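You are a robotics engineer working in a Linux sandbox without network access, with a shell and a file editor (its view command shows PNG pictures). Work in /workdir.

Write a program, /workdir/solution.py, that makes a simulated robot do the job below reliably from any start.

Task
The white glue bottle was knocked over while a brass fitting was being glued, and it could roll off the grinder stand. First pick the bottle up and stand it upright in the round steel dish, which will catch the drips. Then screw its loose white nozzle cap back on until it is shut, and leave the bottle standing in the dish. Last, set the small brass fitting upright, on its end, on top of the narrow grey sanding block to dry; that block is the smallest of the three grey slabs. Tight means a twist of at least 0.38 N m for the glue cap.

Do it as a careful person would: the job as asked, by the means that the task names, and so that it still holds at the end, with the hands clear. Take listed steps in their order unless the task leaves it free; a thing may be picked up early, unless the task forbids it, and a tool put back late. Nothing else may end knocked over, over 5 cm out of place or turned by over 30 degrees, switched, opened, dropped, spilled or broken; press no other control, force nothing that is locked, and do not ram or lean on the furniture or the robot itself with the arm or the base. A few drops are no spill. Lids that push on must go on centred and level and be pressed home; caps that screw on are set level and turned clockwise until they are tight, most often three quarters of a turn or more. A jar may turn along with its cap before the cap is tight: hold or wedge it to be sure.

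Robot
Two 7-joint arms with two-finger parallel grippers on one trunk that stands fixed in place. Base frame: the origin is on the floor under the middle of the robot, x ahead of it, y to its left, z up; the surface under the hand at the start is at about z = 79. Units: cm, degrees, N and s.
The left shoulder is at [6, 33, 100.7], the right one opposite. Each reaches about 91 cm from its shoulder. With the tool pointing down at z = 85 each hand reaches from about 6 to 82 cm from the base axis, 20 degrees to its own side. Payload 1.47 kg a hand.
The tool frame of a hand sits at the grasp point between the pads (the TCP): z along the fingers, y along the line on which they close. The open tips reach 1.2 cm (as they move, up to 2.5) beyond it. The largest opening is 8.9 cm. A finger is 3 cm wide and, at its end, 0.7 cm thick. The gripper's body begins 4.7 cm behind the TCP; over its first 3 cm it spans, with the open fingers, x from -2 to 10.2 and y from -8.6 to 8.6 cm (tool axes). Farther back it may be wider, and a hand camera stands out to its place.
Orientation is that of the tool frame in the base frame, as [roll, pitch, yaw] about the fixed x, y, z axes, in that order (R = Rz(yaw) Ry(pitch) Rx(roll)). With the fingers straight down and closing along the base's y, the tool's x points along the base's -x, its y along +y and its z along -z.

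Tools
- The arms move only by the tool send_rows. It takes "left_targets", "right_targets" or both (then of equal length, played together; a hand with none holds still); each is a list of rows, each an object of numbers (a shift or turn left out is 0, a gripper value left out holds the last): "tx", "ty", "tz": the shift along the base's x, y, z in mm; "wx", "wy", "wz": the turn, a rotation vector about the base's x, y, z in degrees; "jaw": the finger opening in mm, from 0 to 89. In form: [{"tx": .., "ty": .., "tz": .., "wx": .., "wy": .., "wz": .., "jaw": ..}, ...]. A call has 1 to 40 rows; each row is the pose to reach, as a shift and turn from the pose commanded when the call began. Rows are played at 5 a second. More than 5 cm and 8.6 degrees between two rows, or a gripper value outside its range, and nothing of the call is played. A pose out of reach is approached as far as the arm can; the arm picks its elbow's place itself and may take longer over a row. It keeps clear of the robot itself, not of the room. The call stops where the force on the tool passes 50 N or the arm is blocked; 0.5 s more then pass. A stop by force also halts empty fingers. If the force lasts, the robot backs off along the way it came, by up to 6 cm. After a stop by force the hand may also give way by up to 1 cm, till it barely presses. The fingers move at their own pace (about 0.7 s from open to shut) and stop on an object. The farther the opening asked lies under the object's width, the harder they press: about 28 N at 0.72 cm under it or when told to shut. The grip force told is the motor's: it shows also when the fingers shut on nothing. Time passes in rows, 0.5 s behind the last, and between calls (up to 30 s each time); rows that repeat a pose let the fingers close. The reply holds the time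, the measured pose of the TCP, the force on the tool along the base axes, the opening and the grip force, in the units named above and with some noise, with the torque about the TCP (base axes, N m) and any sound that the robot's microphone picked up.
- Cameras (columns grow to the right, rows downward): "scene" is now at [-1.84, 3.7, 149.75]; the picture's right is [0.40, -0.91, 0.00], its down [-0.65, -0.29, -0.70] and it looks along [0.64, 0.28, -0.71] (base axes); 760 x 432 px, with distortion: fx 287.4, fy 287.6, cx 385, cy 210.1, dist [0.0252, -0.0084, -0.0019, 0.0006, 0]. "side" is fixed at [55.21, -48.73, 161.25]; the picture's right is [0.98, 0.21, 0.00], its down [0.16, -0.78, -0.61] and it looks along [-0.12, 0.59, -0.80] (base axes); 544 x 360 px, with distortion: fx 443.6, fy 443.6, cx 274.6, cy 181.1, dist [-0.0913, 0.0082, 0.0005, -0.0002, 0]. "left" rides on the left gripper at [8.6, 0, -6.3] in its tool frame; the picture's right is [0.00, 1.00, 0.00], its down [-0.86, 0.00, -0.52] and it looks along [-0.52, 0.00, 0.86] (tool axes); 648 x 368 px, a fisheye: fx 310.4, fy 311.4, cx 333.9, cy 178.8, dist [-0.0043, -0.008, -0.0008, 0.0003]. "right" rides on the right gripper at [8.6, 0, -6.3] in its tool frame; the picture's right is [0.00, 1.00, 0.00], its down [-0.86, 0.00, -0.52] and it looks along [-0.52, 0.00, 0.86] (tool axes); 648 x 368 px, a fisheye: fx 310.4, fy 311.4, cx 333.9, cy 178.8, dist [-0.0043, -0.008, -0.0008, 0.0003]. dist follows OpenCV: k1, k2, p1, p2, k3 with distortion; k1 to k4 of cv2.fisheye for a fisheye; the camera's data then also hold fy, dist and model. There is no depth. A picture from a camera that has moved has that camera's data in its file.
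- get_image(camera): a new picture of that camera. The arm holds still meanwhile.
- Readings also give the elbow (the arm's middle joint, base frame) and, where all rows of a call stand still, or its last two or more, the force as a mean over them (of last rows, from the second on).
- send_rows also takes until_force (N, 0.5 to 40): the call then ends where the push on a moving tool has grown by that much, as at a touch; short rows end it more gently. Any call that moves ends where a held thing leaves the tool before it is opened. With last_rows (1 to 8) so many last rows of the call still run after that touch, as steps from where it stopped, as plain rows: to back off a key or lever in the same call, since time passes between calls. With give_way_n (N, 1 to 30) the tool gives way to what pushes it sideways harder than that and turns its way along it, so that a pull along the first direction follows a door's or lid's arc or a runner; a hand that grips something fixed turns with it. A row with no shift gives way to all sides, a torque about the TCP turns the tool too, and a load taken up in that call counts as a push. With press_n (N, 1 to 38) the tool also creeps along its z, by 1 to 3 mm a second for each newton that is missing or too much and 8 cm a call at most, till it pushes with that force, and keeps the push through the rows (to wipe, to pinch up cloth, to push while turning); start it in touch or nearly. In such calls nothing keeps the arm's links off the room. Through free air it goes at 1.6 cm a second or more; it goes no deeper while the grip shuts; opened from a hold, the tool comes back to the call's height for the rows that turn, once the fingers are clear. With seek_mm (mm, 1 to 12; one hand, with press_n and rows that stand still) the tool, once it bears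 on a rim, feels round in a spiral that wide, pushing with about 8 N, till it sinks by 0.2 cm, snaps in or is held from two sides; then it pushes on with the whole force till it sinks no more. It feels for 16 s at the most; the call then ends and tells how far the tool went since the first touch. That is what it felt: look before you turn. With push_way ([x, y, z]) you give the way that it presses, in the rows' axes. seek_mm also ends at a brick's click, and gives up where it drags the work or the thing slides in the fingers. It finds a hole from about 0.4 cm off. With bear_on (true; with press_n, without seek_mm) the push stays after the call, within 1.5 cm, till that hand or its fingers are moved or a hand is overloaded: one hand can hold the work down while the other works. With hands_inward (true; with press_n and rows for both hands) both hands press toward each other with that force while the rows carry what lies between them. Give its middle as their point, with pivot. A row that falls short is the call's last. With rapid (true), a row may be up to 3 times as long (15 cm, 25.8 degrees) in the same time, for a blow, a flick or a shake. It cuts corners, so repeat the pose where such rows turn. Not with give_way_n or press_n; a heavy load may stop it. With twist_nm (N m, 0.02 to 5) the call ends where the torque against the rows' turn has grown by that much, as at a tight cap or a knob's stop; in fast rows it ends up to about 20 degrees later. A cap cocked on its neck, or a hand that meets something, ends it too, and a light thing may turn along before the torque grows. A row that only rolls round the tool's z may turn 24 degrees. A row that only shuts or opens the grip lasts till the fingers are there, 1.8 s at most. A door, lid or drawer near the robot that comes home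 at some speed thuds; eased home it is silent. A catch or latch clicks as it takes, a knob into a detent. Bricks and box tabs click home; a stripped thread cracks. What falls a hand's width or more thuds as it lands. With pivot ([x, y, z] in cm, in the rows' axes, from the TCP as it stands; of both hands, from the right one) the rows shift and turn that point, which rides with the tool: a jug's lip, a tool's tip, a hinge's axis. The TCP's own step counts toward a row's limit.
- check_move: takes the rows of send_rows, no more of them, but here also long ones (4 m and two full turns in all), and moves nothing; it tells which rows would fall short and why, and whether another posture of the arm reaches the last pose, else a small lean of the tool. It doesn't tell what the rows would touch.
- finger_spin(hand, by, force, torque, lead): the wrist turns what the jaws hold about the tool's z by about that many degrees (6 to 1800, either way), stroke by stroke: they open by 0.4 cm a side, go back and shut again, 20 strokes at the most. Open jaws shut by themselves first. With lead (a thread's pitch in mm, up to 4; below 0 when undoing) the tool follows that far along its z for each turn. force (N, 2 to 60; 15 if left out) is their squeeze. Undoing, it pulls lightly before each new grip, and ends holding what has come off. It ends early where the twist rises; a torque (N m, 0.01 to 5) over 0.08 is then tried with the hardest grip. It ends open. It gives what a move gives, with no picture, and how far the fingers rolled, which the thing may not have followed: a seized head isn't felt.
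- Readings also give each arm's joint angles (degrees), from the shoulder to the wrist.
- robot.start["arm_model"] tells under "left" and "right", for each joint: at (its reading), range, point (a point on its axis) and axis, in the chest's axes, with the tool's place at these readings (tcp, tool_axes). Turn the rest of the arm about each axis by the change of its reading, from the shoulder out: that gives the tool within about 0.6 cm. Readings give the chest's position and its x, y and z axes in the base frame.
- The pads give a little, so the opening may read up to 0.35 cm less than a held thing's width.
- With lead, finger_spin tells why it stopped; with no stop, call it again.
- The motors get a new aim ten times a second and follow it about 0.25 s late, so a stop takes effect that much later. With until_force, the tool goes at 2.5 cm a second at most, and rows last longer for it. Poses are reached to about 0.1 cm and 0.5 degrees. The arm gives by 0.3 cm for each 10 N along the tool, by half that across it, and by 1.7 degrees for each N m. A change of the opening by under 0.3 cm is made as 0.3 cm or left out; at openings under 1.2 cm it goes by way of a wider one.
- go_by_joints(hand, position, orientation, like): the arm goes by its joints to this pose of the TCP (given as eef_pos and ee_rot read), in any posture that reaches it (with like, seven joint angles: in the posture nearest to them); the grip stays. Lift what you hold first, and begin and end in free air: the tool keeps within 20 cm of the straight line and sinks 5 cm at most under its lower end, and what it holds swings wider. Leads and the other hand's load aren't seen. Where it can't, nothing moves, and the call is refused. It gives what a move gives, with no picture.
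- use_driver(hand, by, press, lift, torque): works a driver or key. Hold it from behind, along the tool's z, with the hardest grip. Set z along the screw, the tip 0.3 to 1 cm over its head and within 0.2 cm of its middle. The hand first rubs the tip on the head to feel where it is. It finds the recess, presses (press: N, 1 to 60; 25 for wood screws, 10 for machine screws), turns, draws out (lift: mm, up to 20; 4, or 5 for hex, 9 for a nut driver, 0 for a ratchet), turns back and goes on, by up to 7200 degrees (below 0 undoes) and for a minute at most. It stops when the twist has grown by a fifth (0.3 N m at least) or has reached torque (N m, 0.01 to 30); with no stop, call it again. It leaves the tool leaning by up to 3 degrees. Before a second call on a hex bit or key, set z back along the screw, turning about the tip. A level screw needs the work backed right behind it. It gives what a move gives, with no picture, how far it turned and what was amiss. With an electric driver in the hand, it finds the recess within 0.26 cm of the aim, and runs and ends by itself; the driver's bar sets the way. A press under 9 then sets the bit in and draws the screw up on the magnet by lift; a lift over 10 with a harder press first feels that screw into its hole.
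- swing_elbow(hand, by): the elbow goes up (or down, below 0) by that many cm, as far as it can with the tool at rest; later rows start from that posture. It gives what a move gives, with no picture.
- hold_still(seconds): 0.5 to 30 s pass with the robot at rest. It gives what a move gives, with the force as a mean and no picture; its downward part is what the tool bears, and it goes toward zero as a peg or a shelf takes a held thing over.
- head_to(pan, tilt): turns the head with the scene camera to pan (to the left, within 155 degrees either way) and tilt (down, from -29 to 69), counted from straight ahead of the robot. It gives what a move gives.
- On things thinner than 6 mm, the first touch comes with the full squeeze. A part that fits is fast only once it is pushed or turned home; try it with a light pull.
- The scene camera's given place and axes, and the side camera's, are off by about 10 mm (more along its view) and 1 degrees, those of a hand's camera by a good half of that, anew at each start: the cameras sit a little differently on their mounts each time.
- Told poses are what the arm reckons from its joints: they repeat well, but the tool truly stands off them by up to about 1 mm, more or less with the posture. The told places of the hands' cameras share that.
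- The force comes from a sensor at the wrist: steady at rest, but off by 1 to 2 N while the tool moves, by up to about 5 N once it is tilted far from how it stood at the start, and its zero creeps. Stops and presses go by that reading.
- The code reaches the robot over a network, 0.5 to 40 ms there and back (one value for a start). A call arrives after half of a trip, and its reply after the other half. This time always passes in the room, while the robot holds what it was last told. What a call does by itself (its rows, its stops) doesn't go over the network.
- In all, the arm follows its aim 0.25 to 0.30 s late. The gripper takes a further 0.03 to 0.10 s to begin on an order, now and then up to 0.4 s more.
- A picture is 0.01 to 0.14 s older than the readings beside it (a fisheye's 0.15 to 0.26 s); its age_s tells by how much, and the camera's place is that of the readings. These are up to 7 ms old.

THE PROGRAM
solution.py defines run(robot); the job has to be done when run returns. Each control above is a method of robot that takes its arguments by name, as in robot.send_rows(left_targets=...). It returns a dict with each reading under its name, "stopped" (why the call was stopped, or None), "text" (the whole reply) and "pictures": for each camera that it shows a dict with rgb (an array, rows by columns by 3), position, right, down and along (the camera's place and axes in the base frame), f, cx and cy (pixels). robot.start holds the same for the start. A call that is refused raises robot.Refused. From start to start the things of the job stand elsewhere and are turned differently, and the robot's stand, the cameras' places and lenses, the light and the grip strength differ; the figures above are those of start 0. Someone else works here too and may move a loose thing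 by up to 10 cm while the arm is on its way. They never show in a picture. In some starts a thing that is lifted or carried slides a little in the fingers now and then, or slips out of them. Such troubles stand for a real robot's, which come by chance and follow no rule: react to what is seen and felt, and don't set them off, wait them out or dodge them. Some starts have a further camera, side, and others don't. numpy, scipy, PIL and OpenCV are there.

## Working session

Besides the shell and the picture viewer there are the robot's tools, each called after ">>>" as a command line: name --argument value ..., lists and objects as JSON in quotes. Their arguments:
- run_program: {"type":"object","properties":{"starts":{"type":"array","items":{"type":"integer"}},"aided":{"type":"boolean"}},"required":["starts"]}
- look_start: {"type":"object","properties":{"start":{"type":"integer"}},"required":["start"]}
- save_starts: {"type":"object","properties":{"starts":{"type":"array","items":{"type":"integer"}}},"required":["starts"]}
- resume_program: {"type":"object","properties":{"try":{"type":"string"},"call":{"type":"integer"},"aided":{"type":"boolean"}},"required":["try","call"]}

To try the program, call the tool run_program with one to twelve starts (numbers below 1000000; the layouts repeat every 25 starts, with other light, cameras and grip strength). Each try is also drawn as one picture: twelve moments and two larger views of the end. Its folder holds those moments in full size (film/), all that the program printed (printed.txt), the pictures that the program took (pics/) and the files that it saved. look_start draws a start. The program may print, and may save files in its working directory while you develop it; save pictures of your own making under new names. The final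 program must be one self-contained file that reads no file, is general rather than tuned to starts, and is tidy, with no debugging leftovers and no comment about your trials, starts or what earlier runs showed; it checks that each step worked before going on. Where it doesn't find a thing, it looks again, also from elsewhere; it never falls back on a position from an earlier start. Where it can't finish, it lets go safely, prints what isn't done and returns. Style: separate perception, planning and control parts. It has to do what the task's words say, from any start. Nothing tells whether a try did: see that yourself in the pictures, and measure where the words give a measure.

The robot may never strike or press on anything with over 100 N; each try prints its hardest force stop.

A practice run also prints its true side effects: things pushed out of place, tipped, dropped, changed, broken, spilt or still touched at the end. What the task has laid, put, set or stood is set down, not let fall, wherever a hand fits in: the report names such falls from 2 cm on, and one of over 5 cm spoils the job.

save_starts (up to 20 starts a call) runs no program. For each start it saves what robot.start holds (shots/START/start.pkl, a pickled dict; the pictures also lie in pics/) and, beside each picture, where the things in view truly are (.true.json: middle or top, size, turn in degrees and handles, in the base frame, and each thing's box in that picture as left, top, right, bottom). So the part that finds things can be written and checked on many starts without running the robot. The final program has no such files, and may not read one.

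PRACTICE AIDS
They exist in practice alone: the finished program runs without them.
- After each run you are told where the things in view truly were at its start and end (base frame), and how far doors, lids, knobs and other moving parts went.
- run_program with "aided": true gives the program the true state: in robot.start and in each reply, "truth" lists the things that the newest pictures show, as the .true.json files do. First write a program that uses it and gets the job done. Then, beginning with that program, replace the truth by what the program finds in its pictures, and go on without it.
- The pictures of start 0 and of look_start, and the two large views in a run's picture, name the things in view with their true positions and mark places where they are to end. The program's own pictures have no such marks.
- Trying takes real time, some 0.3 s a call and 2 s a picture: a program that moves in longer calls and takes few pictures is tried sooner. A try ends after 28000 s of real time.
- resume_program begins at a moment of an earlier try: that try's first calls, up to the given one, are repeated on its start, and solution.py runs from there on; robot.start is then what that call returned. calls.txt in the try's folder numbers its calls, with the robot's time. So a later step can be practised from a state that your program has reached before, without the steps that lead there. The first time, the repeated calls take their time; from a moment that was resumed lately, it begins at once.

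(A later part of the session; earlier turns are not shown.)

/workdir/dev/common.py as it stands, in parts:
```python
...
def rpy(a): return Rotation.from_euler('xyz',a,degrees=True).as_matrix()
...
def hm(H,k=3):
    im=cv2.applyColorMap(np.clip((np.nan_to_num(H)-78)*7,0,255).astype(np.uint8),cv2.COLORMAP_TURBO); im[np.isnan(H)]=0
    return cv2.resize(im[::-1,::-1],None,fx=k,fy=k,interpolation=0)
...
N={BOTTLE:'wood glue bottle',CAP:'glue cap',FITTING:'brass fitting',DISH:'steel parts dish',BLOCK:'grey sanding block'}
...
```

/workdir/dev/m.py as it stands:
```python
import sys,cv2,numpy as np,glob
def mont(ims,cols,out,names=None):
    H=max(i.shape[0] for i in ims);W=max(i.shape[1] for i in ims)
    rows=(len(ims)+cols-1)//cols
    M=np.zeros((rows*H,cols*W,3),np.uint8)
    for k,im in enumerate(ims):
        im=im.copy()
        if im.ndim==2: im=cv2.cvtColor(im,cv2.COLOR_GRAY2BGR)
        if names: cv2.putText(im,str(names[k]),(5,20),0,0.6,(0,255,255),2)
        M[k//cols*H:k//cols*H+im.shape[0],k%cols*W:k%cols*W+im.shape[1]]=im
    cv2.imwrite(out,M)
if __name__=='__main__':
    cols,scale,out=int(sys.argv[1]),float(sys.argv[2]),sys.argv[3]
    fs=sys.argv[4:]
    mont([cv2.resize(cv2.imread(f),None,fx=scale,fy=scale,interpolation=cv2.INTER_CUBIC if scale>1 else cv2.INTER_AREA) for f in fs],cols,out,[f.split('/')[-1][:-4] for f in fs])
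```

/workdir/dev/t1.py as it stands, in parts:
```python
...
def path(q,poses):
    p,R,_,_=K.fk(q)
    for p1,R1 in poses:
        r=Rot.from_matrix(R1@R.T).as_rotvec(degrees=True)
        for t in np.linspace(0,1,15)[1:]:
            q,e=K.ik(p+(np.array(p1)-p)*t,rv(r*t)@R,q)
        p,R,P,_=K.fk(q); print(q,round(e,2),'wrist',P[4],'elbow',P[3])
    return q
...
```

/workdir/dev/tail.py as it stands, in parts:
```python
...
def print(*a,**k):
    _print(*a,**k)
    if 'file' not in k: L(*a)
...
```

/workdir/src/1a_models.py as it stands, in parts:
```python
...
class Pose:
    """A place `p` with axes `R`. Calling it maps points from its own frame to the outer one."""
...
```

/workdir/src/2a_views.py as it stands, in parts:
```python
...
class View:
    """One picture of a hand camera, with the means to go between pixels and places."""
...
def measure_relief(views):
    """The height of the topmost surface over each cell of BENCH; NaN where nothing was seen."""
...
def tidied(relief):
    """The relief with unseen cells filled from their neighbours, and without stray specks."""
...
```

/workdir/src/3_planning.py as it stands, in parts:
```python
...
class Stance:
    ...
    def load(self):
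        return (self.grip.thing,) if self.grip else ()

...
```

```bash
cd /workdir; cat src/2c_scene* src/3_planning*
```

```text
class Scene:
    """What is known of the bench: the poses of the things, and the relief of everything else."""

    FIELD_HEIGHT = 50

    def __init__(self):
        self.poses = {}
        self.set_relief(np.full(BENCH.shape, TABLE_Z))

    def set_relief(self, relief):
        self.relief = np.where(relief > TABLE_Z + 1.3, relief - 0.3, 0)
        solid = self.relief[..., None] >= TABLE_Z + np.arange(0, self.FIELD_HEIGHT, BENCH.step)
        self.field = np.full(solid.shape, self.FIELD_HEIGHT, np.float32)
        if solid.any():
            self.field[:] = ndimage.distance_transform_edt(~solid) * BENCH.step

    def distance(self, points, ignore=()):
        """How far points lie from everything on the table but the things in `ignore` (below 0: inside)."""
        cells = (points - [*BENCH.low, TABLE_Z]) / BENCH.step
        distance = ndimage.map_coordinates(self.field, np.moveaxis(cells, -1, 0), order=1, mode="nearest")
        distance = np.minimum(distance, points[..., 2] - self.relief[BENCH.cells(points)])
        for thing, pose in self.poses.items():
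            if thing not in ignore:
                distance = np.minimum(distance, thing.shape.distance(pose.inverse()(points)))
        return distance

    def hider(self, *ignore):
        """A test for points that other things or the other arm hide from a view."""
        def hidden(view, points):
            sight = points + np.linspace(0.05, 0.9, 24)[:, None, None] * (view.pose.p - points)
            return np.minimum(self.distance(sight, ignore), sphere_distance(sight, view.other_arm)).min(0) < 0
        return hidden

    def dish_floor(self):
        return self.poses[DISH](DISH_FLOOR * Z)

    def block_top(self):
        return self.poses[BLOCK](BLOCK.shape.height * Z)

    def neck(self):
        """The pose of a cap that sits on the bottle's neck."""
        return self.poses[BOTTLE] @ Pose(BOTTLE.shape.height * Z)

    def supports(self, thing, grid):
        """The heights at which the thing may rest, each with the cells where it may."""
        free = self.relief[BENCH.cells(grid.xy)] < TABLE_Z + thing.shape.height + 2
        if thing is not BOTTLE and BOTTLE in self.poses:
            free &= BOTTLE.shape.distance(self.poses[BOTTLE].inverse()(grid.points(TABLE_Z + 3.6))) > 0
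        yield TABLE_Z, free
        if thing is not DISH and DISH in self.poses:
            yield self.dish_floor()[2], free & (length(grid.xy - self.dish_floor()[:2]) < 4.5)
        if thing is FITTING and BLOCK in self.poses:
            top = self.block_top()[2]
            yield top, BLOCK.shape.distance(self.poses[BLOCK].inverse()(grid.points(top))) < 0.1

    def sightings(self, thing, views, grid, hidden):
        for support, allowed in self.supports(thing, grid):
            if allowed.any():
                yield from search_round(thing, views, grid, support, allowed, hidden)
        if thing is CAP and BOTTLE in self.poses and self.poses[BOTTLE].tilt < 10:
            yield fit_outline(CAP.shape, self.neck(), views, (0.3, 0.3, 0.3, 0, 0, 0), hidden)

    def survey(self, views):
        """Find all things anew, and take the rest of the relief as fixed."""
        def nothing_hidden(view, points):
            return np.zeros(len(points), bool)

        relief = measure_relief(views)
        self.poses, self.relief = {}, tidied(relief)
        for thing in (BLOCK, DISH, BOTTLE, CAP, FITTING):
            pose = best_of(search_block(views, relief, nothing_hidden) if thing is BLOCK
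                           else self.sightings(thing, views, WORK_AREA, nothing_hidden))
            if pose:
                self.poses[thing] = pose
        for thing, pose in self.poses.items():
            surface, footprint = pose(thing.shape.surface), np.zeros(BENCH.shape, np.uint8)
            cv2.fillConvexPoly(footprint, cv2.convexHull(np.int32(BENCH.cells(surface))[::-1].T.copy()), 1)
            near = ndimage.distance_transform_edt(footprint == 0) * BENCH.step < 1.6
            relief[near & ~(relief > surface[:, 2].max() + 1.6)] = TABLE_Z
        self.set_relief(tidied(relief))

    def find_again(self, thing, view):
        """Update the thing's pose from a new view, also if it was moved. Tells whether it was seen."""
        last, hidden = self.poses[thing], self.hider(thing)
        pose = best_of([fit_resting(thing, last, [view], hidden)], least=0.55)
        if pose is None and thing is not BLOCK:
            around = Grid(thing.centre(last)[:2] - 20, thing.centre(last)[:2] + 20, 0.25)
            pose = best_of(self.sightings(thing, [view], around, hidden))
        if pose:
            self.poses[thing] = pose
        return pose is not None

    def bottle_stands_in_dish(self):
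        if BOTTLE not in self.poses or DISH not in self.poses:
            return False
        return self.poses[BOTTLE].tilt < 5 and length(self.poses[BOTTLE].p - self.dish_floor()) < 1.7

    def cap_is_on_neck(self):
        return CAP in self.poses and BOTTLE in self.poses and length(self.poses[CAP].p - self.neck().p) < 1.0

    def fitting_stands_on_block(self):
        if FITTING not in self.poses or BLOCK not in self.poses:
            return False
        on_top = self.poses[BLOCK].inverse()(self.poses[FITTING].p) - BLOCK.shape.height * Z
        return self.poses[FITTING].tilt < 10 and (np.abs(on_top) < [8.0, 2.7, 1.2]).all()


# ======================================================================================
# Planning: where to grip, where to look from, and by which way to get there
# ======================================================================================

HOVER = 9.0            # the hand looks at a thing from this far before it goes in
CAP_GRIP_HEIGHT = 1.0  # on its skirt
STROKE = 75            # one turn of the wrist on the cap
REST_JOINTS = np.array([0.0, -58, -5, 134, -5, 105, -125])
WORK_JOINTS = np.array([25.0, -15, 3, 108, 0, 88, 0])
CAMERA = np.array([8.6, 0.0, -6.3])
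GAZE = unit(np.array([-0.62, 0.0, 0.78]))   # a line of sight that passes clear of the fingers


def rest_pose(hand):
    return Pose([22, 38 * SIDE[hand], 112], tool_axes(60 * SIDE[hand]))


def survey_poses(hand, shift):
    """Two rows of neighbouring views for the relief, then two turned ones for the calibration."""
    views = ((35, 26, 112, 20, -5), (36, 18, 112, 10, -5), (37, 10, 112, 0, -5), (37, 2, 111, 0, -5),
             (44, -1, 115, 0, 28), (44, 6, 116, 0, 28), (44, 13, 116, 5, 28), (44, 20, 116, 10, 28),
             (40, 10, 110, 80, -5), (40, 6, 110, 170, -30))
    return [Pose([x, y * SIDE[hand], z], tool_axes(yaw * SIDE[hand], lean)).shifted(shift) for x, y, z, yaw, lean in views]


def opening_for(thing, play=2.4):
    return min(FULL_OPENING, thing.width + play)


def drawn_back(tool, distance=HOVER):
    """The tool out of a grip: straight up if it points down more or less, else back along its fingers."""
    return tool.shifted(distance * (Z if tool.tilt > 130 else -tool.axis))


def way_out(tool):
    return [drawn_back(tool, distance) for distance in np.linspace(0, HOVER, 4)]


def moved_along(tool, thing, before, after):
    """The tool pose shifted and turned as the thing was from one pose to the other."""
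    centre = thing.centre(before)
    return tool.turned(swing(before.axis, after.axis), centre).shifted(thing.centre(after) - centre)


def upright_at(pose, spot):
    """The pose with its foot on the spot and its axis upright, turned as little as that takes."""
    return Pose(spot, rotation(swing(pose.axis, Z)) @ pose.R)


def dish_spots(scene):
    """Where the bottle may stand, each place with a cost for being off the middle."""
    middle = scene.dish_floor()
    return [(middle, 0.0)] + [(middle + 0.6 * heading(yaw), 1.5) for yaw in range(0, 360, 90)]


def block_spots(scene):
    return [(scene.block_top() + along * scene.poses[BLOCK].R[:, 0], 0.3 * abs(along)) for along in (0, -3, 3)]


@dataclass(frozen=True)
class Grip:
    """A thing in the hand, with its pose in the tool frame."""
    thing: Thing
    pose: Pose

    def tool_for(self, thing_pose):
        return thing_pose @ self.pose.inverse()


@dataclass(frozen=True)
class Stance:
    """An arm at one moment, real or planned."""
    hand: str
    tool: Pose
    opening: float
    grip: Grip = None
    joints: np.ndarray = None

    def load(self):
        return (self.grip.thing,) if self.grip else ()

    def hand_spheres(self):
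        """The gripper and what it holds, in the tool frame."""
        spheres = gripper_spheres(round(self.opening, 1))
        if self.grip:
            surface = self.grip.pose(self.grip.thing.shape.surface)
            spheres = np.vstack([spheres, np.c_[surface, np.zeros(len(surface))]])
        return spheres


def coordinates(tool):
    """A tool pose as its place, its swing away from pointing down, and its spin about the vertical."""
    tilt = swing(-Z, tool.axis)
    return np.r_[tool.p, tilt[:2], bearing((rotation(-tilt) @ tool.R @ TOOL_DOWN)[:, 0])]


def spread_out(corners, step=2.5, turn=6.5):
    """Tool poses in small steps along a polyline of coordinates, without its first point."""
    poses = []
    for a, b in zip(corners, corners[1:]):
        count = int(max(length((b - a)[:3]) / step, (length((b - a)[3:5]) + abs((b - a)[5])) / turn)) + 1
        poses += [Pose(c[:3], rotation([c[3], c[4], 0]) @ rotation(c[5] * Z) @ TOOL_DOWN)
                  for c in np.linspace(a, b, count + 1)[1:]]
    return poses


def straight(start, end, step=2.5, turn=6.5):
    a, b = coordinates(start), coordinates(end)
    b[5] = a[5] + wrapped(b[5] - a[5])
    return spread_out([a, b], step, turn)


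def grasp_pose(thing, pose, height, yaw, lean):
    """The tool pose that pinches the thing `height` up its axis, with the fingertips clear of its support."""
    axes, pinch = tool_axes(yaw, lean), pose(height * Z)
    sine, cosine = np.abs(heading(lean)[1::-1])
    overlap = (pinch[2] - thing.lowest(pose) - 0.4 - 1.5 * sine) / cosine
    return Pose(pinch, axes).backed(max(0.7, finger_reach(thing.width) - overlap))


def grasp_choices(thing, pose):
    """Tool poses that grip the thing so that it can be stood upright, each with a cost for its awkwardness."""
    heights, leans, best_lean = {BOTTLE: ((9.5, 10.3, 11.1, 8.7), (62, 55, 69, 75, -62), 62),
                                 CAP: ((CAP_GRIP_HEIGHT,), (0,), 0),
                                 FITTING: ((1.6,), (0, 15, -15, 25, -25, 35, -35), 0)}[thing]
    for height, lean in itertools.product(heights, leans):
        cost = 0.3 * abs(height - heights[0]) + min(abs(lean - best_lean), 60) / 30
        if pose.tilt < 45:
            for yaw in range(0, 360, 15):
                yield grasp_pose(thing, pose, height, yaw, lean), cost
        else:
            for yaw, tipped in ((0, lean - pose.tilt), (180, lean + pose.tilt)):
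                if abs(tipped) < 50:
                    yield grasp_pose(thing, pose, height, bearing(pose.axis) + yaw, tipped), cost


def worry(clearance):
    """The cost of coming this near to something."""
    return 8 * np.exp(-clearance / 0.8) if clearance > -0.4 else np.inf


class Planner:
    def __init__(self, arms, scene):
        self.arms, self.scene = arms, scene
        self.dice = np.random.default_rng(0)

    def spheres(self, stance):
        """The whole arm in the base frame."""
        return np.vstack([placed(stance.hand_spheres(), stance.tool), self.arms[stance.hand].link_spheres(stance.joints)])

    def clearance(self, spheres, ignore=(), other_arm=None):
        """The smallest gap between the spheres and anything else. The table is known well, and may be nearer."""
        centres = spheres[:, :3]
        distance = np.minimum(self.scene.distance(centres, ignore), centres[:, 2] - TABLE_Z + 2.5)
        if other_arm is not None:
            distance = np.minimum(distance, sphere_distance(centres, other_arm))
        if (centres[:, 2] - spheres[:, 3]).min() < TABLE_Z - 0.5:
            return -np.inf
        return (distance - spheres[:, 3]).min()

    def hand_clearance(self, stance, tools, ignore=(), other_arm=None):
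        """The clearance of the gripper and its load over several tool poses."""
        spheres = stance.hand_spheres()
        return self.clearance(np.vstack([placed(spheres, tool) for tool in tools]), ignore + stance.load(), other_arm)

    def trace(self, stance, tools, other_arm=None):
        """Follow tool poses as the arm would: the stance at the end and the links' clearance; None if out of reach."""
        arm, joints, links = self.arms[stance.hand], stance.joints, []
        for tool in tools:
            joints = arm.solve(tool, joints)
            if joints is None:
                return None, -np.inf
            links.append(arm.link_spheres(joints))
        return replace(stance, tool=tools[-1], joints=joints), self.clearance(np.vstack(links), stance.load(), other_arm)

    def detours(self, a, b):
        """Polylines from coordinates a to b: the direct one, arcs over and round, and some at random."""
        yield [a, b]
        for rise, back, aside in itertools.product((0, 4, 9, 16), (0, 8, 16), (0, -10, 10)):
            level = max(a[2], b[2]) + rise
            above_a, above_b = np.r_[a[:2], level, a[3:]], np.r_[b[:2], level, b[3:]]
            middle = (above_a + above_b) / 2 + [-back, aside, 0, 0, 0, 0]
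            yield [a, middle, b]
            yield [a, above_a, middle, above_b, b]
        for _ in range(60):
            vias = a + np.array([[0.15], [0.5], [0.85]]) * (b - a)
            yield [a, *(vias + [-4, 0, 6, 0, 0, 0] + self.dice.normal(size=(3, 6)) * [6, 7, 5, 10, 10, 25]), b]

    def route(self, stance, goal, other_arm, margin=2.5):
        """Tool poses that lead to `goal` clear of everything, or None."""
        arm = self.arms[stance.hand]
        a, b = coordinates(stance.tool), coordinates(goal)
        at_ends = min(self.hand_clearance(stance, [tool], (), other_arm) for tool in (stance.tool, goal))
        wanted = min(margin, at_ends - 0.1)
        roll_sense = -np.sign(arm.forward(stance.joints)[2][6] @ stance.tool.axis)
        ways = []
        for turns in (-360, 0, 360):
            b[5] = a[5] + wrapped(b[5] - a[5]) + turns
            if abs(b[5] - a[5]) < 350 and abs(stance.joints[6] + roll_sense * (b[5] - a[5])) < 270:
                ways += [spread_out(corners) for corners in self.detours(a, b.copy())]
        best, best_clearance = None, min(0.8, wanted - 0.3)
        for tools in sorted(ways, key=len):
            clearance = self.hand_clearance(stance, tools, (), other_arm)
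            if clearance > best_clearance:
                clearance = min(clearance, self.trace(stance, tools, other_arm)[1] + 1)
            if clearance >= wanted:
                return tools
            if clearance > best_clearance:
                best, best_clearance = tools, clearance
        return best

    def posture(self, hand, goal):
        """The joints with which the arm would arrive at the goal from its usual posture, or None."""
        arm = self.arms[hand]
        joints = arm.rolled(WORK_JOINTS, goal)
        for tool in straight(arm.forward(joints)[0], goal, step=12, turn=20):
            joints = arm.solve(tool, joints, any_roll=True)
            if joints is None:
                return None
        return joints if abs(joints[6]) < arm.limits[1, 6] else None

    def assess(self, stance, tools, ignore=(), other_arm=None):
        """The cost of passing through these tool poses, and the stance at the first; (inf, None) if it can't be done."""
        cost = worry(self.hand_clearance(stance, tools, ignore, other_arm))
        joints = None if cost == np.inf else self.posture(stance.hand, tools[0])
        if joints is None:
            return np.inf, None
        stance = replace(stance, tool=tools[0], joints=joints)
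        last, link_clearance = self.trace(stance, tools, other_arm)
        if last is None:
            return np.inf, None
        for each in (joints, last.joints):
            cost += max(0, abs(each[6]) - 155) / 15 + max(0, 55 - each[3]) / 15 + max(0, 20 - abs(each[5])) / 10
        return cost + worry(link_clearance), stance

    def grasps(self, hand, thing, ignore=()):
        """The ways for this hand to grip the thing where it is, as (cost, stance at the grip)."""
        pose, found = self.scene.poses[thing], []
        for tool, awkwardness in grasp_choices(thing, pose):
            cost, stance = self.assess(Stance(hand, tool, opening_for(thing)), way_out(tool), (thing, BLOCK, *ignore))
            if stance:
                found.append((cost + awkwardness, stance))
        return sorted(found, key=lambda item: item[0])

    def grasps_before(self, later, thing):
        """Stances in which to grip the thing, the best first, if the hand is to go on to the stance `later`."""
        grasps = self.grasps(later.hand, thing)
        return [stance for _, stance in sorted(grasps, key=lambda item: item[0] + length(item[1].joints - later.joints) / 150)]

    def placings(self, hand, grip, spots, support):
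        """The ways to stand the held thing on one of the spots and to draw back, as (cost, stance at the spot)."""
        found = []
        for (spot, awkwardness), spin in itertools.product(spots, range(0, 360, 12)):
            tool = grip.tool_for(Pose(spot, rotation(spin * Z)))
            holding = Stance(hand, tool, grip.thing.width, grip)
            above = [tool.shifted(rise * Z) for rise in (0.5, 2.5, 5)]
            cost, stance = self.assess(holding, above, (support,))
            if stance:
                empty = Stance(hand, tool, opening_for(grip.thing, 1.2))
                cost += worry(self.hand_clearance(empty, way_out(tool), (grip.thing, BLOCK)))
                found.append((cost + awkwardness, replace(stance, tool=tool)))
        return sorted((item for item in found if item[0] < np.inf), key=lambda item: item[0])

    def carries(self, thing, spots, support):
        """Stances in which to grip the thing so that it can then be stood on one of the spots, the best first."""
        found = []
        for hand in SIDE:
            known = {}
            for cost, stance in self.grasps(hand, thing):
                grip = Grip(thing, stance.tool.inverse() @ self.scene.poses[thing])
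                kind = tuple(np.round(np.r_[grip.pose.p, grip.pose.axis], 1))
                if kind not in known:
                    known[kind] = self.placings(hand, grip, spots, support)
                found += [(cost + later + length(stance.joints - end.joints) / 150, stance) for later, end in known[kind][:8]]
        ranked = {id(stance): stance for _, stance in sorted(found, key=lambda item: item[0])}
        return list(ranked.values())

    def screwings(self):
        """Pairs of stances, the best first: one hand on the cap at the start of a stroke, the other on the bottle."""
        neck, found = self.scene.neck(), []
        for turner in SIDE:
            holds = [item for item in self.grasps(OTHER[turner], BOTTLE, (CAP,)) if item[1].tool.R[2, 0] < 0][:30]
            for yaw in range(0, 360, 15):
                first = grasp_pose(CAP, neck, CAP_GRIP_HEIGHT, yaw, 0)
                sweep = [first.shifted(6 * Z), *(first.turned(-turn * Z, first.p) for turn in np.linspace(0, STROKE, 5))]
                cost, turning = self.assess(Stance(turner, first, opening_for(CAP, 1.0)), sweep, (BOTTLE, CAP))
                if turning:
                    swept = np.vstack([self.spheres(turning), *(placed(turning.hand_spheres(), tool) for tool in sweep)])
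                    sight = capsule(neck(Z), sweep[0](CAMERA), 1.2)
                    for hold_cost, holding in holds:
                        holder = self.spheres(holding)
                        gaps = [(sphere_distance(each[:, :3], holder) - each[:, 3]).min() for each in (swept, sight)]
                        found.append((cost + hold_cost + worry(gaps[0]) + worry(gaps[1] + 1), replace(turning, tool=first), holding))
        return [item[1:] for item in sorted(found, key=lambda item: item[0]) if item[0] < np.inf]

    def lookouts(self, stance, point, ignore, other_arm, used=()):
        """Tool poses from which this hand's camera has a free view of the point, unlike the `used` ones; best first."""
        found = []
        for yaw, lean, distance in itertools.product(range(0, 360, 30), (-20, 0, 20), (24, 31)):
            axes = tool_axes(yaw, lean)
            tool = Pose(point - axes @ (CAMERA + distance * GAZE), axes)
            cost, there = self.assess(stance, [tool], (), other_arm)
            if there:
                sight = np.linspace([*point + 2 * Z, 3.0], [*tool(CAMERA), 0.5], 12)[2:]
                cost += worry(self.clearance(self.spheres(there), (), other_arm) / 3)
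                cost += max(0, 1 - self.clearance(sight, ignore, other_arm))
                cost += sum(max(0, 5 - length(tool(CAMERA) - old(CAMERA)) / 4) for old in used)
                found.append((cost + length(there.joints - stance.joints) / 200 + distance / 20, tool))
        return [tool for cost, tool in sorted(found, key=lambda item: item[0]) if cost < np.inf]
```

```bash
cd /workdir; cat src/4_control* src/5_job*
```

```text
# ======================================================================================
# Control: the robot's calls and readings
# ======================================================================================

class Rig:
    """The robot with its latest readings, and what its hands hold."""

    ROWS_PER_CALL = 26
    SQUEEZE = 1.15

    def __init__(self, robot):
        self.robot, self.readings = robot, dict(robot.start)
        self.grips = dict.fromkeys(SIDE)

    def call(self, control, **arguments):
        """Use a control; gives the reason why it stopped early, or None."""
        try:
            reply = getattr(self.robot, control)(**arguments)
        except self.robot.Refused as refusal:
            raise Setback(f"the robot refused {control}: {refusal}") from refusal
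        self.readings.update(reply)
        return reply.get("stopped")

    def tool(self, hand):
        axes = Rotation.from_euler("xyz", self.readings[f"{hand}_ee_rot"], degrees=True).as_matrix()
        return Pose(self.readings[f"{hand}_eef_pos"], axes)

    def opening(self, hand):
        return self.readings[f"{hand}_width"]

    def stance(self, hand):
        joints = np.array(self.readings[f"{hand}_joint angles"])
        return Stance(hand, self.tool(hand), self.opening(hand), self.grips[hand], joints)

    def picture(self, hand):
        self.call("hold_still", seconds=0.5)
        self.check_grips()
        self.call("get_image", camera=hand)
        return self.readings["pictures"][hand]

    def lift_force(self, hand):
        """The upward force on the tool at rest."""
        self.call("hold_still", seconds=0.6)
        return self.readings.get(f"{hand}_mean force", self.readings[f"{hand}_ft_force"])[2]

    def twist(self, hand):
        """The torque on the tool about the vertical."""
        return self.readings[f"{hand}_moment"][2]

    def check_grips(self):
        for hand, grip in self.grips.items():
            if grip and abs(self.opening(hand) - grip.thing.width) > self.SQUEEZE / 2:
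                self.grips[hand] = None
                raise Setback(f"the {grip.thing.name} is not in the {hand} hand")

    def follow(self, hand, tools, **options):
        """Send the hand through the tool poses; gives the reason why it stopped early, or None."""
        for first in range(0, len(tools), self.ROWS_PER_CALL):
            start = self.tool(hand)
            rows = [dict(zip(("tx", "ty", "tz", "wx", "wy", "wz"),
                             np.r_[10 * (tool.p - start.p), rotation_vector(tool.R @ start.R.T)].tolist()))
                    for tool in tools[first:first + self.ROWS_PER_CALL]]
            stopped = self.call("send_rows", **{f"{hand}_targets": rows}, **options)
            self.check_grips()
            if stopped:
                return stopped
        return None

    def move(self, hand, tools, **options):
        """Like `follow`, for a move that has to get to its end."""
        stopped = self.follow(hand, tools, **options)
        if stopped or length(self.tool(hand).p - tools[-1].p) > 1.0:
            raise Setback(f"the {hand} hand did not get through its move: {stopped or 'it fell short'}")

    def slide_to(self, hand, goal, step=2.5, **options):
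        self.move(hand, straight(self.tool(hand), goal, step), **options)

    def lower_to_touch(self, hand, depth, force):
        """Go down slowly; tells whether something was met within `depth`."""
        tool = self.tool(hand)
        return bool(self.follow(hand, straight(tool, tool.shifted(-depth * Z), step=0.12), until_force=force))

    def turn(self, hand, about, angle, step, **options):
        """Turn clockwise about the vertical through a point; gives the reason for an early stop, or None."""
        tool, count = self.tool(hand), int(np.ceil(abs(angle) / step))
        return self.follow(hand, [tool.turned(-angle * (k + 1) / count * Z, about) for k in range(count)], **options)

    def take_posture(self, hand, goal, joints):
        angles = Rotation.from_matrix(goal.R).as_euler("xyz", degrees=True)
        self.call("go_by_joints", hand=hand, position=goal.p.tolist(), orientation=angles.tolist(), like=joints.tolist())

    def set_opening(self, hand, opening):
        self.grips[hand] = None
        if abs(self.opening(hand) - opening) > 0.2:
            self.call("send_rows", **{f"{hand}_targets": [{"jaw": 10 * opening}]})

    def grip(self, hand, thing, pose):
        """Shut the fingers on the thing at `pose`; they draw it to their middle."""
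        self.set_opening(hand, thing.width - self.SQUEEZE)
        held = self.tool(hand).inverse() @ pose
        held = held.turned(swing(held.axis, held.axis * [1, 0, 1]), thing.centre(held))
        self.grips[hand] = Grip(thing, held.shifted(-held.p[1] * Y))
        self.check_grips()


# ======================================================================================
# The job: steps that each check their result, and what to do when one fails
# ======================================================================================

class Job:
    ATTEMPTS = 7
    TIGHT, TIGHT_ENOUGH = 0.52, 0.41   # N m: the twist aimed at, and the least that is accepted
    LOOK_GAP = 5.0                     # the cap is this far over the neck when both are looked at

    def __init__(self, robot):
        self.rig = Rig(robot)
        self.scene = Scene()
        self.planner = Planner({hand: Arm(robot.start, hand) for hand in SIDE}, self.scene)
        self.mounts = {}
        self.taken_at = {}             # for a hand that carries something: the tool pose where it took it
        self.cap_is_tight = False

    # ---- getting about ----

    def other_arm(self, hand):
        """The arm that `hand` has to keep clear of. Also brings the poses of held things up to date."""
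        for each, grip in self.rig.grips.items():
            if grip:
                self.scene.poses[grip.thing] = self.rig.tool(each) @ grip.pose
        return self.planner.spheres(self.rig.stance(OTHER[hand]))

    def travel(self, hand, goal):
        """Go to the goal if there is a clear way; tells whether there was."""
        tools = self.planner.route(self.rig.stance(hand), goal, self.other_arm(hand))
        if tools:
            self.rig.move(hand, tools)
        return bool(tools)

    def travel_to_any(self, hand, goals):
        for goal in goals[:5]:
            if self.travel(hand, goal):
                return goal
        raise Setback(f"there is no clear way for the {hand} hand")

    def park(self, hand):
        goal = rest_pose(hand)
        if length(self.rig.tool(hand).p - goal.p) > 1:
            self.travel_to_any(hand, [goal])
        joints = self.planner.arms[hand].solve(goal, REST_JOINTS, rounds=100)
        if np.abs(joints - self.rig.stance(hand).joints).max() > 10:
            self.rig.take_posture(hand, goal, joints)

    def make_room(self, hand):
        """Park the other hand unless it holds something."""
        if not self.rig.grips[OTHER[hand]]:
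            self.park(OTHER[hand])

    # ---- looking ----

    def look(self, hand):
        picture = self.rig.picture(hand)
        mount = self.mounts.get(hand, np.zeros(6))
        return View(hand, picture, self.rig.tool(hand), self.rig.opening(hand), mount, self.other_arm(hand))

    def survey(self, shift):
        """Look over the bench with both hands, and find the things and the obstacles."""
        views = []
        for hand in SIDE:
            self.make_room(hand)
            self.park(hand)
            self.rig.set_opening(hand, 0)
            own = [self.look(hand) for tool in survey_poses(hand, shift) if self.travel(hand, tool)]
            if hand not in self.mounts:
                self.mounts[hand] = calibrate(own)
            views += own
        for hand in SIDE:
            self.park(hand)
        self.scene.survey(views)

    def need(self, *things):
        for thing in things:
            if thing not in self.scene.poses:
                raise Setback(f"the {thing.name} was not found")

    def seek(self, thing, hand):
        """Look for the thing from several sides with this hand's camera; gives the view that showed it."""
        used = []
        for _ in range(3):
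            point = thing.centre(self.scene.poses[thing])
            lookouts = self.planner.lookouts(self.rig.stance(hand), point, (thing,), self.other_arm(hand), used)
            used.append(self.travel_to_any(hand, lookouts))
            view = self.look(hand)
            if self.scene.find_again(thing, view):
                return view
        raise Setback(f"the {thing.name} is not seen near its last place")

    def measure_grip(self, hand, views):
        """See how the held thing sits in the fingers; it may have slid."""
        grip, tool = self.rig.grips[hand], self.rig.tool(hand)
        pose = best_of([fit_outline(grip.thing.shape, tool @ grip.pose, views, (0.5, 0.08, 0.5, 1, 5, 1),
                                    self.scene.hider(grip.thing), tool.R)], least=0.4)
        if pose:
            self.rig.grips[hand] = Grip(grip.thing, tool.inverse() @ pose)

    # ---- taking and setting down ----

    def hover_over(self, thing, choose):
        """Bring an open hand before the thing until it is seen to be where the grasp was planned.
        `choose` plans stances for the grasp. Gives the hand and its grasp pose."""
        for _ in range(5):
            before = self.scene.poses[thing]
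            for stance in choose()[:6]:
                self.make_room(stance.hand)
                self.rig.set_opening(stance.hand, stance.opening)
                if self.travel(stance.hand, drawn_back(stance.tool)):
                    break
            else:
                raise Setback(f"there is no clear way to grip the {thing.name}")
            if self.scene.find_again(thing, self.look(stance.hand)):
                after = self.scene.poses[thing]
                if length(thing.centre(after) - thing.centre(before)) < 0.8 and angle_between(before.axis, after.axis) < 5:
                    return stance.hand, moved_along(stance.tool, thing, before, after)
            else:
                self.seek(thing, stance.hand)
        raise Setback(f"the {thing.name} does not stay in one place")

    def take(self, thing, choose):
        hand, grasp = self.hover_over(thing, choose)
        self.rig.slide_to(hand, drawn_back(grasp))
        self.rig.slide_to(hand, grasp, step=0.5, until_force=8)
        self.rig.grip(hand, thing, self.scene.poses[thing])
        return hand

    def pick_up(self, thing, choose):
        hand = self.take(thing, choose)
        self.taken_at[hand] = self.rig.tool(hand)
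        self.rig.slide_to(hand, self.rig.tool(hand).shifted(2 * Z), step=0.5)
        self.measure_grip(hand, [self.look(hand)])
        return hand

    def let_go(self, hand):
        """Open the fingers and draw the hand out."""
        grip = self.rig.grips[hand]
        self.taken_at.pop(hand, None)
        self.rig.set_opening(hand, min(FULL_OPENING, self.rig.opening(hand) + 1.2) if grip else self.rig.opening(hand))
        self.rig.slide_to(hand, drawn_back(self.rig.tool(hand)), step=1.0)

    def lower_onto(self, hand, goal):
        """Bring the held thing straight down to the goal until its support bears it."""
        self.rig.slide_to(hand, Pose([*goal.p[:2], self.rig.tool(hand).p[2]], goal.R))
        self.rig.slide_to(hand, goal.shifted(1.3 * Z), step=0.5, until_force=6)
        if not self.rig.lower_to_touch(hand, 2.8, force=3.5):
            raise Setback(f"the {self.rig.grips[hand].thing.name} met nothing to stand on")

    def stand_on(self, hand, support, spots, rise, inspect):
        """Stand the held thing on the support. `spots` lists the places on it; `inspect` takes a last
        look at support and grip while the thing hangs `rise` over its place."""
        thing = self.rig.grips[hand].thing
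        for _ in range(4):
            self.make_room(hand)
            placings = self.planner.placings(hand, self.rig.grips[hand], spots(self.scene), support)
            planned = self.travel_to_any(hand, [stance.tool.shifted(rise * Z) for _, stance in placings]).shifted(-rise * Z)
            before, spot = self.scene.poses[support].p, (planned @ self.rig.grips[hand].pose).p
            inspect()
            grip, spot = self.rig.grips[hand], spot + self.scene.poses[support].p - before
            standing = upright_at(planned @ grip.pose, spot)
            goal = grip.tool_for(standing)
            in_place = length(self.rig.tool(hand).p - planned.p - rise * Z) < 1
            if in_place and length(goal.p - planned.p) < 1.2 and length(rotation_vector(goal.R @ planned.R.T)) < 6:
                self.lower_onto(hand, goal)
                self.let_go(hand)
                self.scene.poses[thing] = standing
                return
        raise Setback(f"the {thing.name} could not be lined up with the {support.name}")

    def check_place_of(self, thing, hand):
        if not self.scene.find_again(thing, self.look(hand)):
            self.seek(thing, hand)

    # ---- first: the bottle into the dish ----

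    def stand_bottle(self):
        self.need(BOTTLE, DISH)
        hand = self.pick_up(BOTTLE, lambda: self.planner.carries(BOTTLE, dish_spots(self.scene), DISH))

        def inspect():
            self.rig.set_opening(OTHER[hand], FULL_OPENING)
            self.measure_grip(hand, [self.seek(DISH, OTHER[hand]), self.look(hand)])

        self.stand_on(hand, DISH, dish_spots, 5.0, inspect)
        self.check_place_of(BOTTLE, OTHER[hand])
        if not self.scene.bottle_stands_in_dish():
            raise Setback("the glue bottle does not stand in the dish")

    # ---- second: the cap onto the bottle ----

    def aim_cap(self, hand, first):
        """Look at the held cap and the neck with the same camera; gives the tool pose that joins them."""
        self.rig.slide_to(hand, first.shifted(self.LOOK_GAP * Z))
        view = self.look(hand)
        self.measure_grip(hand, [view])
        bottle = best_of([fit_outline(BOTTLE.shape, upright_at(self.scene.poses[BOTTLE], self.scene.poses[BOTTLE].p),
                                      [view], (0.3, 0.3, 0.05, 0.3, 0.3, 0), self.scene.hider(BOTTLE))], least=0.3)
        neck = (bottle or self.scene.poses[BOTTLE])(BOTTLE.shape.height * Z)
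        grip = self.rig.grips[hand]
        return grip.tool_for(upright_at(first @ grip.pose, neck))

    def held_cap(self, hand):
        return self.rig.tool(hand) @ self.rig.grips[hand].pose

    def thread_holds(self, hand, free_force):
        """Pull lightly at the cap. If it holds, the hand goes back; else the cap has come up with it."""
        tool = self.rig.tool(hand)
        self.rig.slide_to(hand, tool.shifted(0.6 * Z), step=0.1)
        holds = self.rig.lift_force(hand) < free_force - 2.5
        if holds:
            self.rig.slide_to(hand, self.rig.tool(hand).shifted(-0.45 * Z), step=0.15)
        return holds

    def start_thread(self, hand, first):
        """Set the cap on the neck and give it a first turn; if the thread doesn't take, try a little aside."""
        offsets = [np.zeros(3)] + [0.27 * heading(yaw) for yaw in (0, 180, 120, 300, 60, 240)]
        for offset in offsets + [1.8 * offset for offset in offsets]:
            goal = self.aim_cap(hand, first).shifted(offset)
            self.rig.slide_to(hand, goal.shifted(1.3 * Z), step=1.0)
            free_force = self.rig.lift_force(hand)
            if self.rig.lower_to_touch(hand, 2.2, force=5):
                self.rig.turn(hand, self.held_cap(hand).p, STROKE, step=8, press_n=5, twist_nm=0.25)
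                if self.thread_holds(hand, free_force):
                    return
            self.rig.slide_to(hand, self.rig.tool(hand).shifted(2 * Z))
        raise Setback("the cap's thread did not take")

    def grip_cap_anew(self, hand, first):
        """Open, turn the wrist back and grip again, centred on the cap. Gives the torque reading at no load."""
        cap = upright_at(self.held_cap(hand), self.held_cap(hand).p)
        self.rig.set_opening(hand, opening_for(CAP, 1.0))
        self.rig.slide_to(hand, grasp_pose(CAP, cap, CAP_GRIP_HEIGHT, coordinates(first)[5], 0))
        no_load = self.rig.twist(hand)
        self.rig.grip(hand, CAP, cap)
        return no_load

    def screw_home(self, hand, first):
        """Run the cap down until it binds, then tighten it in small steps while reading the twist."""
        for _ in range(12):
            self.grip_cap_anew(hand, first)
            if self.rig.turn(hand, self.held_cap(hand).p, STROKE, step=6, twist_nm=0.18):
                break
        else:
            raise Setback("the cap turns without getting tight")
        no_load, greatest = self.grip_cap_anew(hand, first), 0.0
        for _ in range(int(STROKE / 2.5)):
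            self.rig.turn(hand, self.held_cap(hand).p, 2.5, step=2.5)
            greatest = max(greatest, self.rig.twist(hand) - no_load)
            if greatest > self.TIGHT:
                break
        print(f"cap tightened to {greatest:.2f} N m")
        if greatest < self.TIGHT_ENOUGH:
            raise Setback("the cap is not tight")

    def close_bottle(self):
        self.need(CAP)
        plans = self.planner.screwings()
        if not plans:
            raise Setback("there is no room for both hands at the bottle")
        turning, holding = plans[0]
        turner, holder, planned_for = turning.hand, holding.hand, self.scene.poses[BOTTLE]

        def as_planned(stance):
            if length(self.scene.poses[BOTTLE].p - planned_for.p) > 1.5:
                raise Setback("the glue bottle has moved")
            return [replace(stance, tool=moved_along(stance.tool, BOTTLE, planned_for, self.scene.poses[BOTTLE]))]

        threaded = False
        if self.scene.cap_is_on_neck():
            self.take(BOTTLE, lambda: as_planned(holding))
            self.take(CAP, lambda: as_planned(turning))
            threaded = self.thread_holds(turner, self.rig.lift_force(turner))
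        else:
            self.pick_up(CAP, lambda: self.planner.grasps_before(turning, CAP))
            self.travel_to_any(turner, [turning.tool.shifted(self.LOOK_GAP * Z)])
            self.take(BOTTLE, lambda: as_planned(holding))
        if not threaded:
            self.start_thread(turner, turning.tool)
        self.taken_at.pop(turner, None)
        self.screw_home(turner, turning.tool)
        self.scene.poses[CAP] = self.held_cap(turner)
        self.let_go(turner)
        self.let_go(holder)
        for thing in (BOTTLE, CAP):
            self.check_place_of(thing, turner)
        self.cap_is_tight = self.scene.bottle_stands_in_dish() and self.scene.cap_is_on_neck()
        if not self.cap_is_tight:
            raise Setback("the shut bottle is not seen standing in the dish")

    # ---- last: the fitting onto the block ----

    def stand_fitting(self):
        self.need(FITTING, BLOCK)
        hand = self.pick_up(FITTING, lambda: self.planner.carries(FITTING, block_spots(self.scene), BLOCK))

        def inspect():
            view = self.look(hand)
            self.measure_grip(hand, [view])
            if not self.scene.find_again(BLOCK, view):
                self.seek(BLOCK, hand)

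        self.stand_on(hand, BLOCK, block_spots, 4.0, inspect)
        self.check_place_of(FITTING, hand)
        if not self.scene.fitting_stands_on_block():
            raise Setback("the brass fitting does not stand on the block")

    # ---- the whole ----

    def left_to_do(self):
        steps = ((self.scene.bottle_stands_in_dish(), "stand the glue bottle in the dish", self.stand_bottle),
                 (self.cap_is_tight, "screw the cap on", self.close_bottle),
                 (self.scene.fitting_stands_on_block(), "stand the brass fitting on the block", self.stand_fitting))
        return [(name, step) for done, name, step in steps if not done]

    def put_back(self, hand):
        """Set the carried thing down where it was taken, or failing that on whatever is under it."""
        try:
            self.travel_to_any(hand, [self.taken_at[hand].shifted(3 * Z)])
            self.lower_onto(hand, self.taken_at[hand])
        except Setback:
            if self.rig.grips[hand]:
                tool = self.rig.tool(hand)
                self.rig.follow(hand, straight(tool, Pose([*tool.p[:2], TABLE_Z], tool.R), step=0.5), until_force=4)

    def withdraw(self):
        """Let go of everything safely and park both hands; one that carries something goes last."""
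        for hand in sorted(SIDE, key=lambda each: each in self.taken_at):
            try:
                if self.rig.grips[hand] and hand in self.taken_at:
                    self.put_back(hand)
                if self.rig.tool(hand).p[2] < TABLE_Z + 24:
                    self.let_go(hand)
                self.park(hand)
            except Setback as setback:
                print(f"while drawing back: {setback}")

    def run(self):
        for attempt in range(self.ATTEMPTS):
            try:
                if not attempt:
                    self.clear_the_bench()
                self.survey(shift=np.array([-1.5, 3.0 * (-1) ** attempt, 0]) * min(attempt, 1))
                while self.left_to_do():
                    name, step = self.left_to_do()[0]
                    step()
                    print(f"done: {name}")
            except Setback as setback:
                print(f"setback: {setback}")
            self.withdraw()
            if not self.left_to_do():
                return
        print("not done: " + "; ".join(name for name, _ in self.left_to_do()))

    def clear_the_bench(self):
        """Before anything is known, draw both hands up and toward the trunk."""
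        for hand in SIDE:
            tool = self.rig.tool(hand)
            self.rig.slide_to(hand, Pose([min(tool.p[0], 33), tool.p[1], max(tool.p[2], 108)], tool.R))


def run(robot):
    Job(robot).run()
```

```bash
cd /workdir; cat runs/012_start0/log.txt | head -60; ls runs/012_start0 | head -30
```

```text
101s c72 survey 68s  block [72.8  1.6 83.8] 0 l dish [ 52.9 -10.6  81.1] 0 bottle [39.4 10.1 82.6] 90 ue cap [40.  -9.9 81.1] 0 itting [50.   5.9 80.6] 0
133s c73 route right [40.  10.1 92.3] yaw-0 lean-21 1.1s (22, 3.1)
140s c76 find glue bottle right True [0.79] err [0.15 0.19 0.09] tilt 90.0/90 true [39.3, 10.1, 82.6]
149s c82 grip glue bottle [0.82] [8.15 0.18 3.69] [-0.94 -0.   -0.34] 7.14 27.7 err [0.25 0.21 0.1 ] tilt 90.7/90 true [39.3, 10.2, 84.5]
149s c82 route right [ 51.7 -10.2  94.3] yaw-48 lean70 0.2s (22, 0.4)
156s c84 route left [ 51.  -14.  101.6] yaw60 lean-20 1.5s (31, 1.0)
162s c85 setback: the robot refused send_rows: row 1 steps farther than a row can; nothing moved
164s c86 while drawing back: the left hand did not get through its move: it fell short
164s c86 route right [40.1 10.3 86.4] yaw-0 lean-21 13.5s None
180s c87 stop send_rows stopped in row 11 (right hand): the force on the tool changed by as much as was asked; the commanded pose now lies on the row's line, as far along as the tool got [('right', [51.77, -10.06, 89.78], [0.7, 1.5, -3.4])]
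277s c158 survey 56s  block [72.7  1.5 83.8] 0 bottle [ 53.  -11.2  87.3] 0 ue cap [ 40.  -10.   81.1] 0 itting [50.   5.9 80.6] 0
277s c158 setback: the steel dish was not found
386s c222 survey 57s  block [72.8  1.6 83.8] 0 ue cap [40.  -9.9 81.1] 0 itting [50.   6.  80.6] 0
386s c222 setback: the glue bottle was not found
495s c286 survey 41s  block [72.8  1.5 83.8] 0 ue cap [ 40.  -10.   81.1] 0 itting [49.9  6.  80.6] 0
495s c286 setback: the glue bottle was not found
604s c350 survey 51s  block [72.7  1.6 83.9] 0 ue cap [40.  -9.9 81.1] 0 itting [50.   5.9 80.6] 0
604s c350 setback: the glue bottle was not found
712s c414 survey 58s  block [72.7  1.5 83.8] 0 ue cap [ 40.  -10.   81.1] 0 itting [50.   5.9 80.6] 0
712s c414 setback: the glue bottle was not found
820s c478 survey 46s  block [72.8  1.6 83.8] 0 bottle [ 53.  -11.2  87.3] 0 ue cap [40.  -9.9 81.1] 0 itting [50.   6.  80.6] 0
820s c478 setback: the steel dish was not found
820s c478 not done: stand the glue bottle in the dish; screw the cap on; stand the brass fitting on the block
820s c478 end, real 1626
calls.txt
film
film.png
log.txt
pics
printed.txt
scene.pkl
scene072.pkl
scene158.pkl
scene222.pkl
scene286.pkl
scene350.pkl
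scene414.pkl
scene478.pkl
solution.py
v010.pkl
v013.pkl
v016.pkl
v019.pkl
v022.pkl
v025.pkl
v028.pkl
v031.pkl
v034.pkl
v037.pkl
v043.pkl
v046.pkl
v049.pkl
v052.pkl
v055.pkl
```

View /workdir/start0/pics/000_side.png

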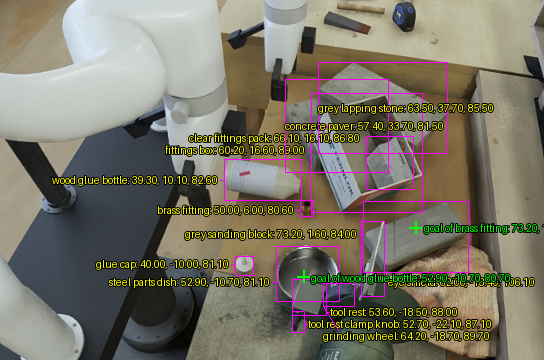

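View /workdir/start0/pics/000_scene.png

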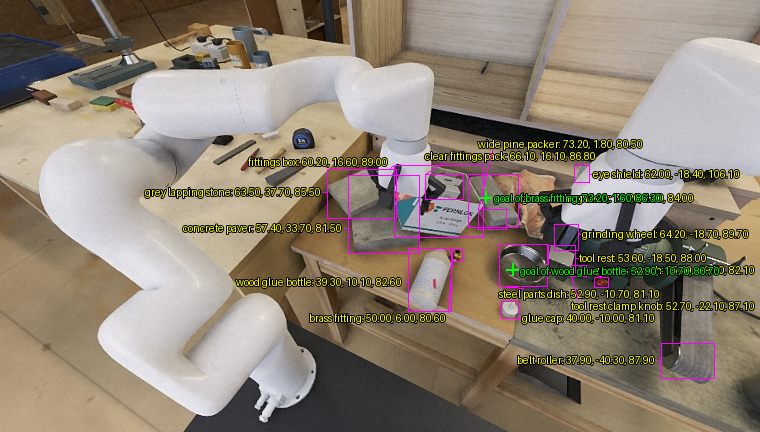

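```bash
cd /workdir; cat >> dev/common.py <<'EOF'
def load_view(f,mounts=None):
    h,pic,st,mount,oa,poses=pickle.load(open(f,'rb'))
    if mounts is not None: mount=mounts[h]
    v=View(h,pic,Pose(st[h+'_eef_pos'],rpy(st[h+'_ee_rot'])),st[h+'_width'],np.zeros(6) if mount is None else mount,oa)
    v.st=st; v.poses={t:Pose(*poses[t.name]) for t in N if t.name in poses}; v.truth={t['name']:t for t in st.get('truth') or []}
    return v
def run_survey(run,c):
    """views of the survey that ended at call c, cached relief"""
    d=f'/workdir/runs/{run}/'; M,P,H=pickle.load(open(d+f'scene{c:03d}.pkl','rb'))
    prev=max([0]+[int(f[-7:-4]) for f in glob.glob(d+'scene???.pkl') if int(f[-7:-4])<c])
    fs=[f for f in sorted(glob.glob(d+'v???.pkl')) if prev<int(f[-7:-4])<=c]
    V=[load_view(f,M) for f in fs]; V=[v for v in V if v.st[v.hand+'_width']<1]
    f=d+f'relief{c:03d}.pkl'
    if not os.path.exists(f): pickle.dump(measure_relief(V),open(f,'wb'))
    T={}
    for v in V: T.update(v.truth)
    return V,pickle.load(open(f,'rb')),T
EOF
cat > /tmp/t.py <<'EOF'
exec(open('/workdir/dev/common.py').read())
ims=[]
for c in (158,222):
    V,H,T=run_survey('012_start0',c); print(len(V),{k:(T[k]['centre'],T[k].get('tilt')) for k in N.values()})
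    ims.append(hm(H)); ims.append(hm(tidied(H)))
cv2.imwrite('/tmp/a.png',np.vstack([np.hstack(ims[:2]),np.hstack(ims[2:])]))
cv2.imwrite('/tmp/b.png',np.vstack([np.hstack([cv2.resize(v.rgb[...,::-1],None,fx=.6,fy=.6) for v in V[i:i+4]]) for i in range(0,len(V)//4*4,4)]))
EOF
python3 /tmp/t.py
```

```text
20 {'wood glue bottle': ([53.1, -11.3, 88.7], 0), 'glue cap': ([40.0, -10.0, 81.1], 0), 'brass fitting': ([50.0, 6.0, 80.6], 0), 'steel parts dish': ([52.9, -10.7, 81.1], 0), 'grey sanding block': ([73.2, 1.6, 84.0], 0)}
20 {'wood glue bottle': ([53.1, -11.3, 88.7], 0), 'glue cap': ([40.0, -10.0, 81.1], 0), 'brass fitting': ([50.0, 6.0, 80.6], 0), 'steel parts dish': ([52.9, -10.7, 81.1], 0), 'grey sanding block': ([73.2, 1.6, 84.0], 0)}
```

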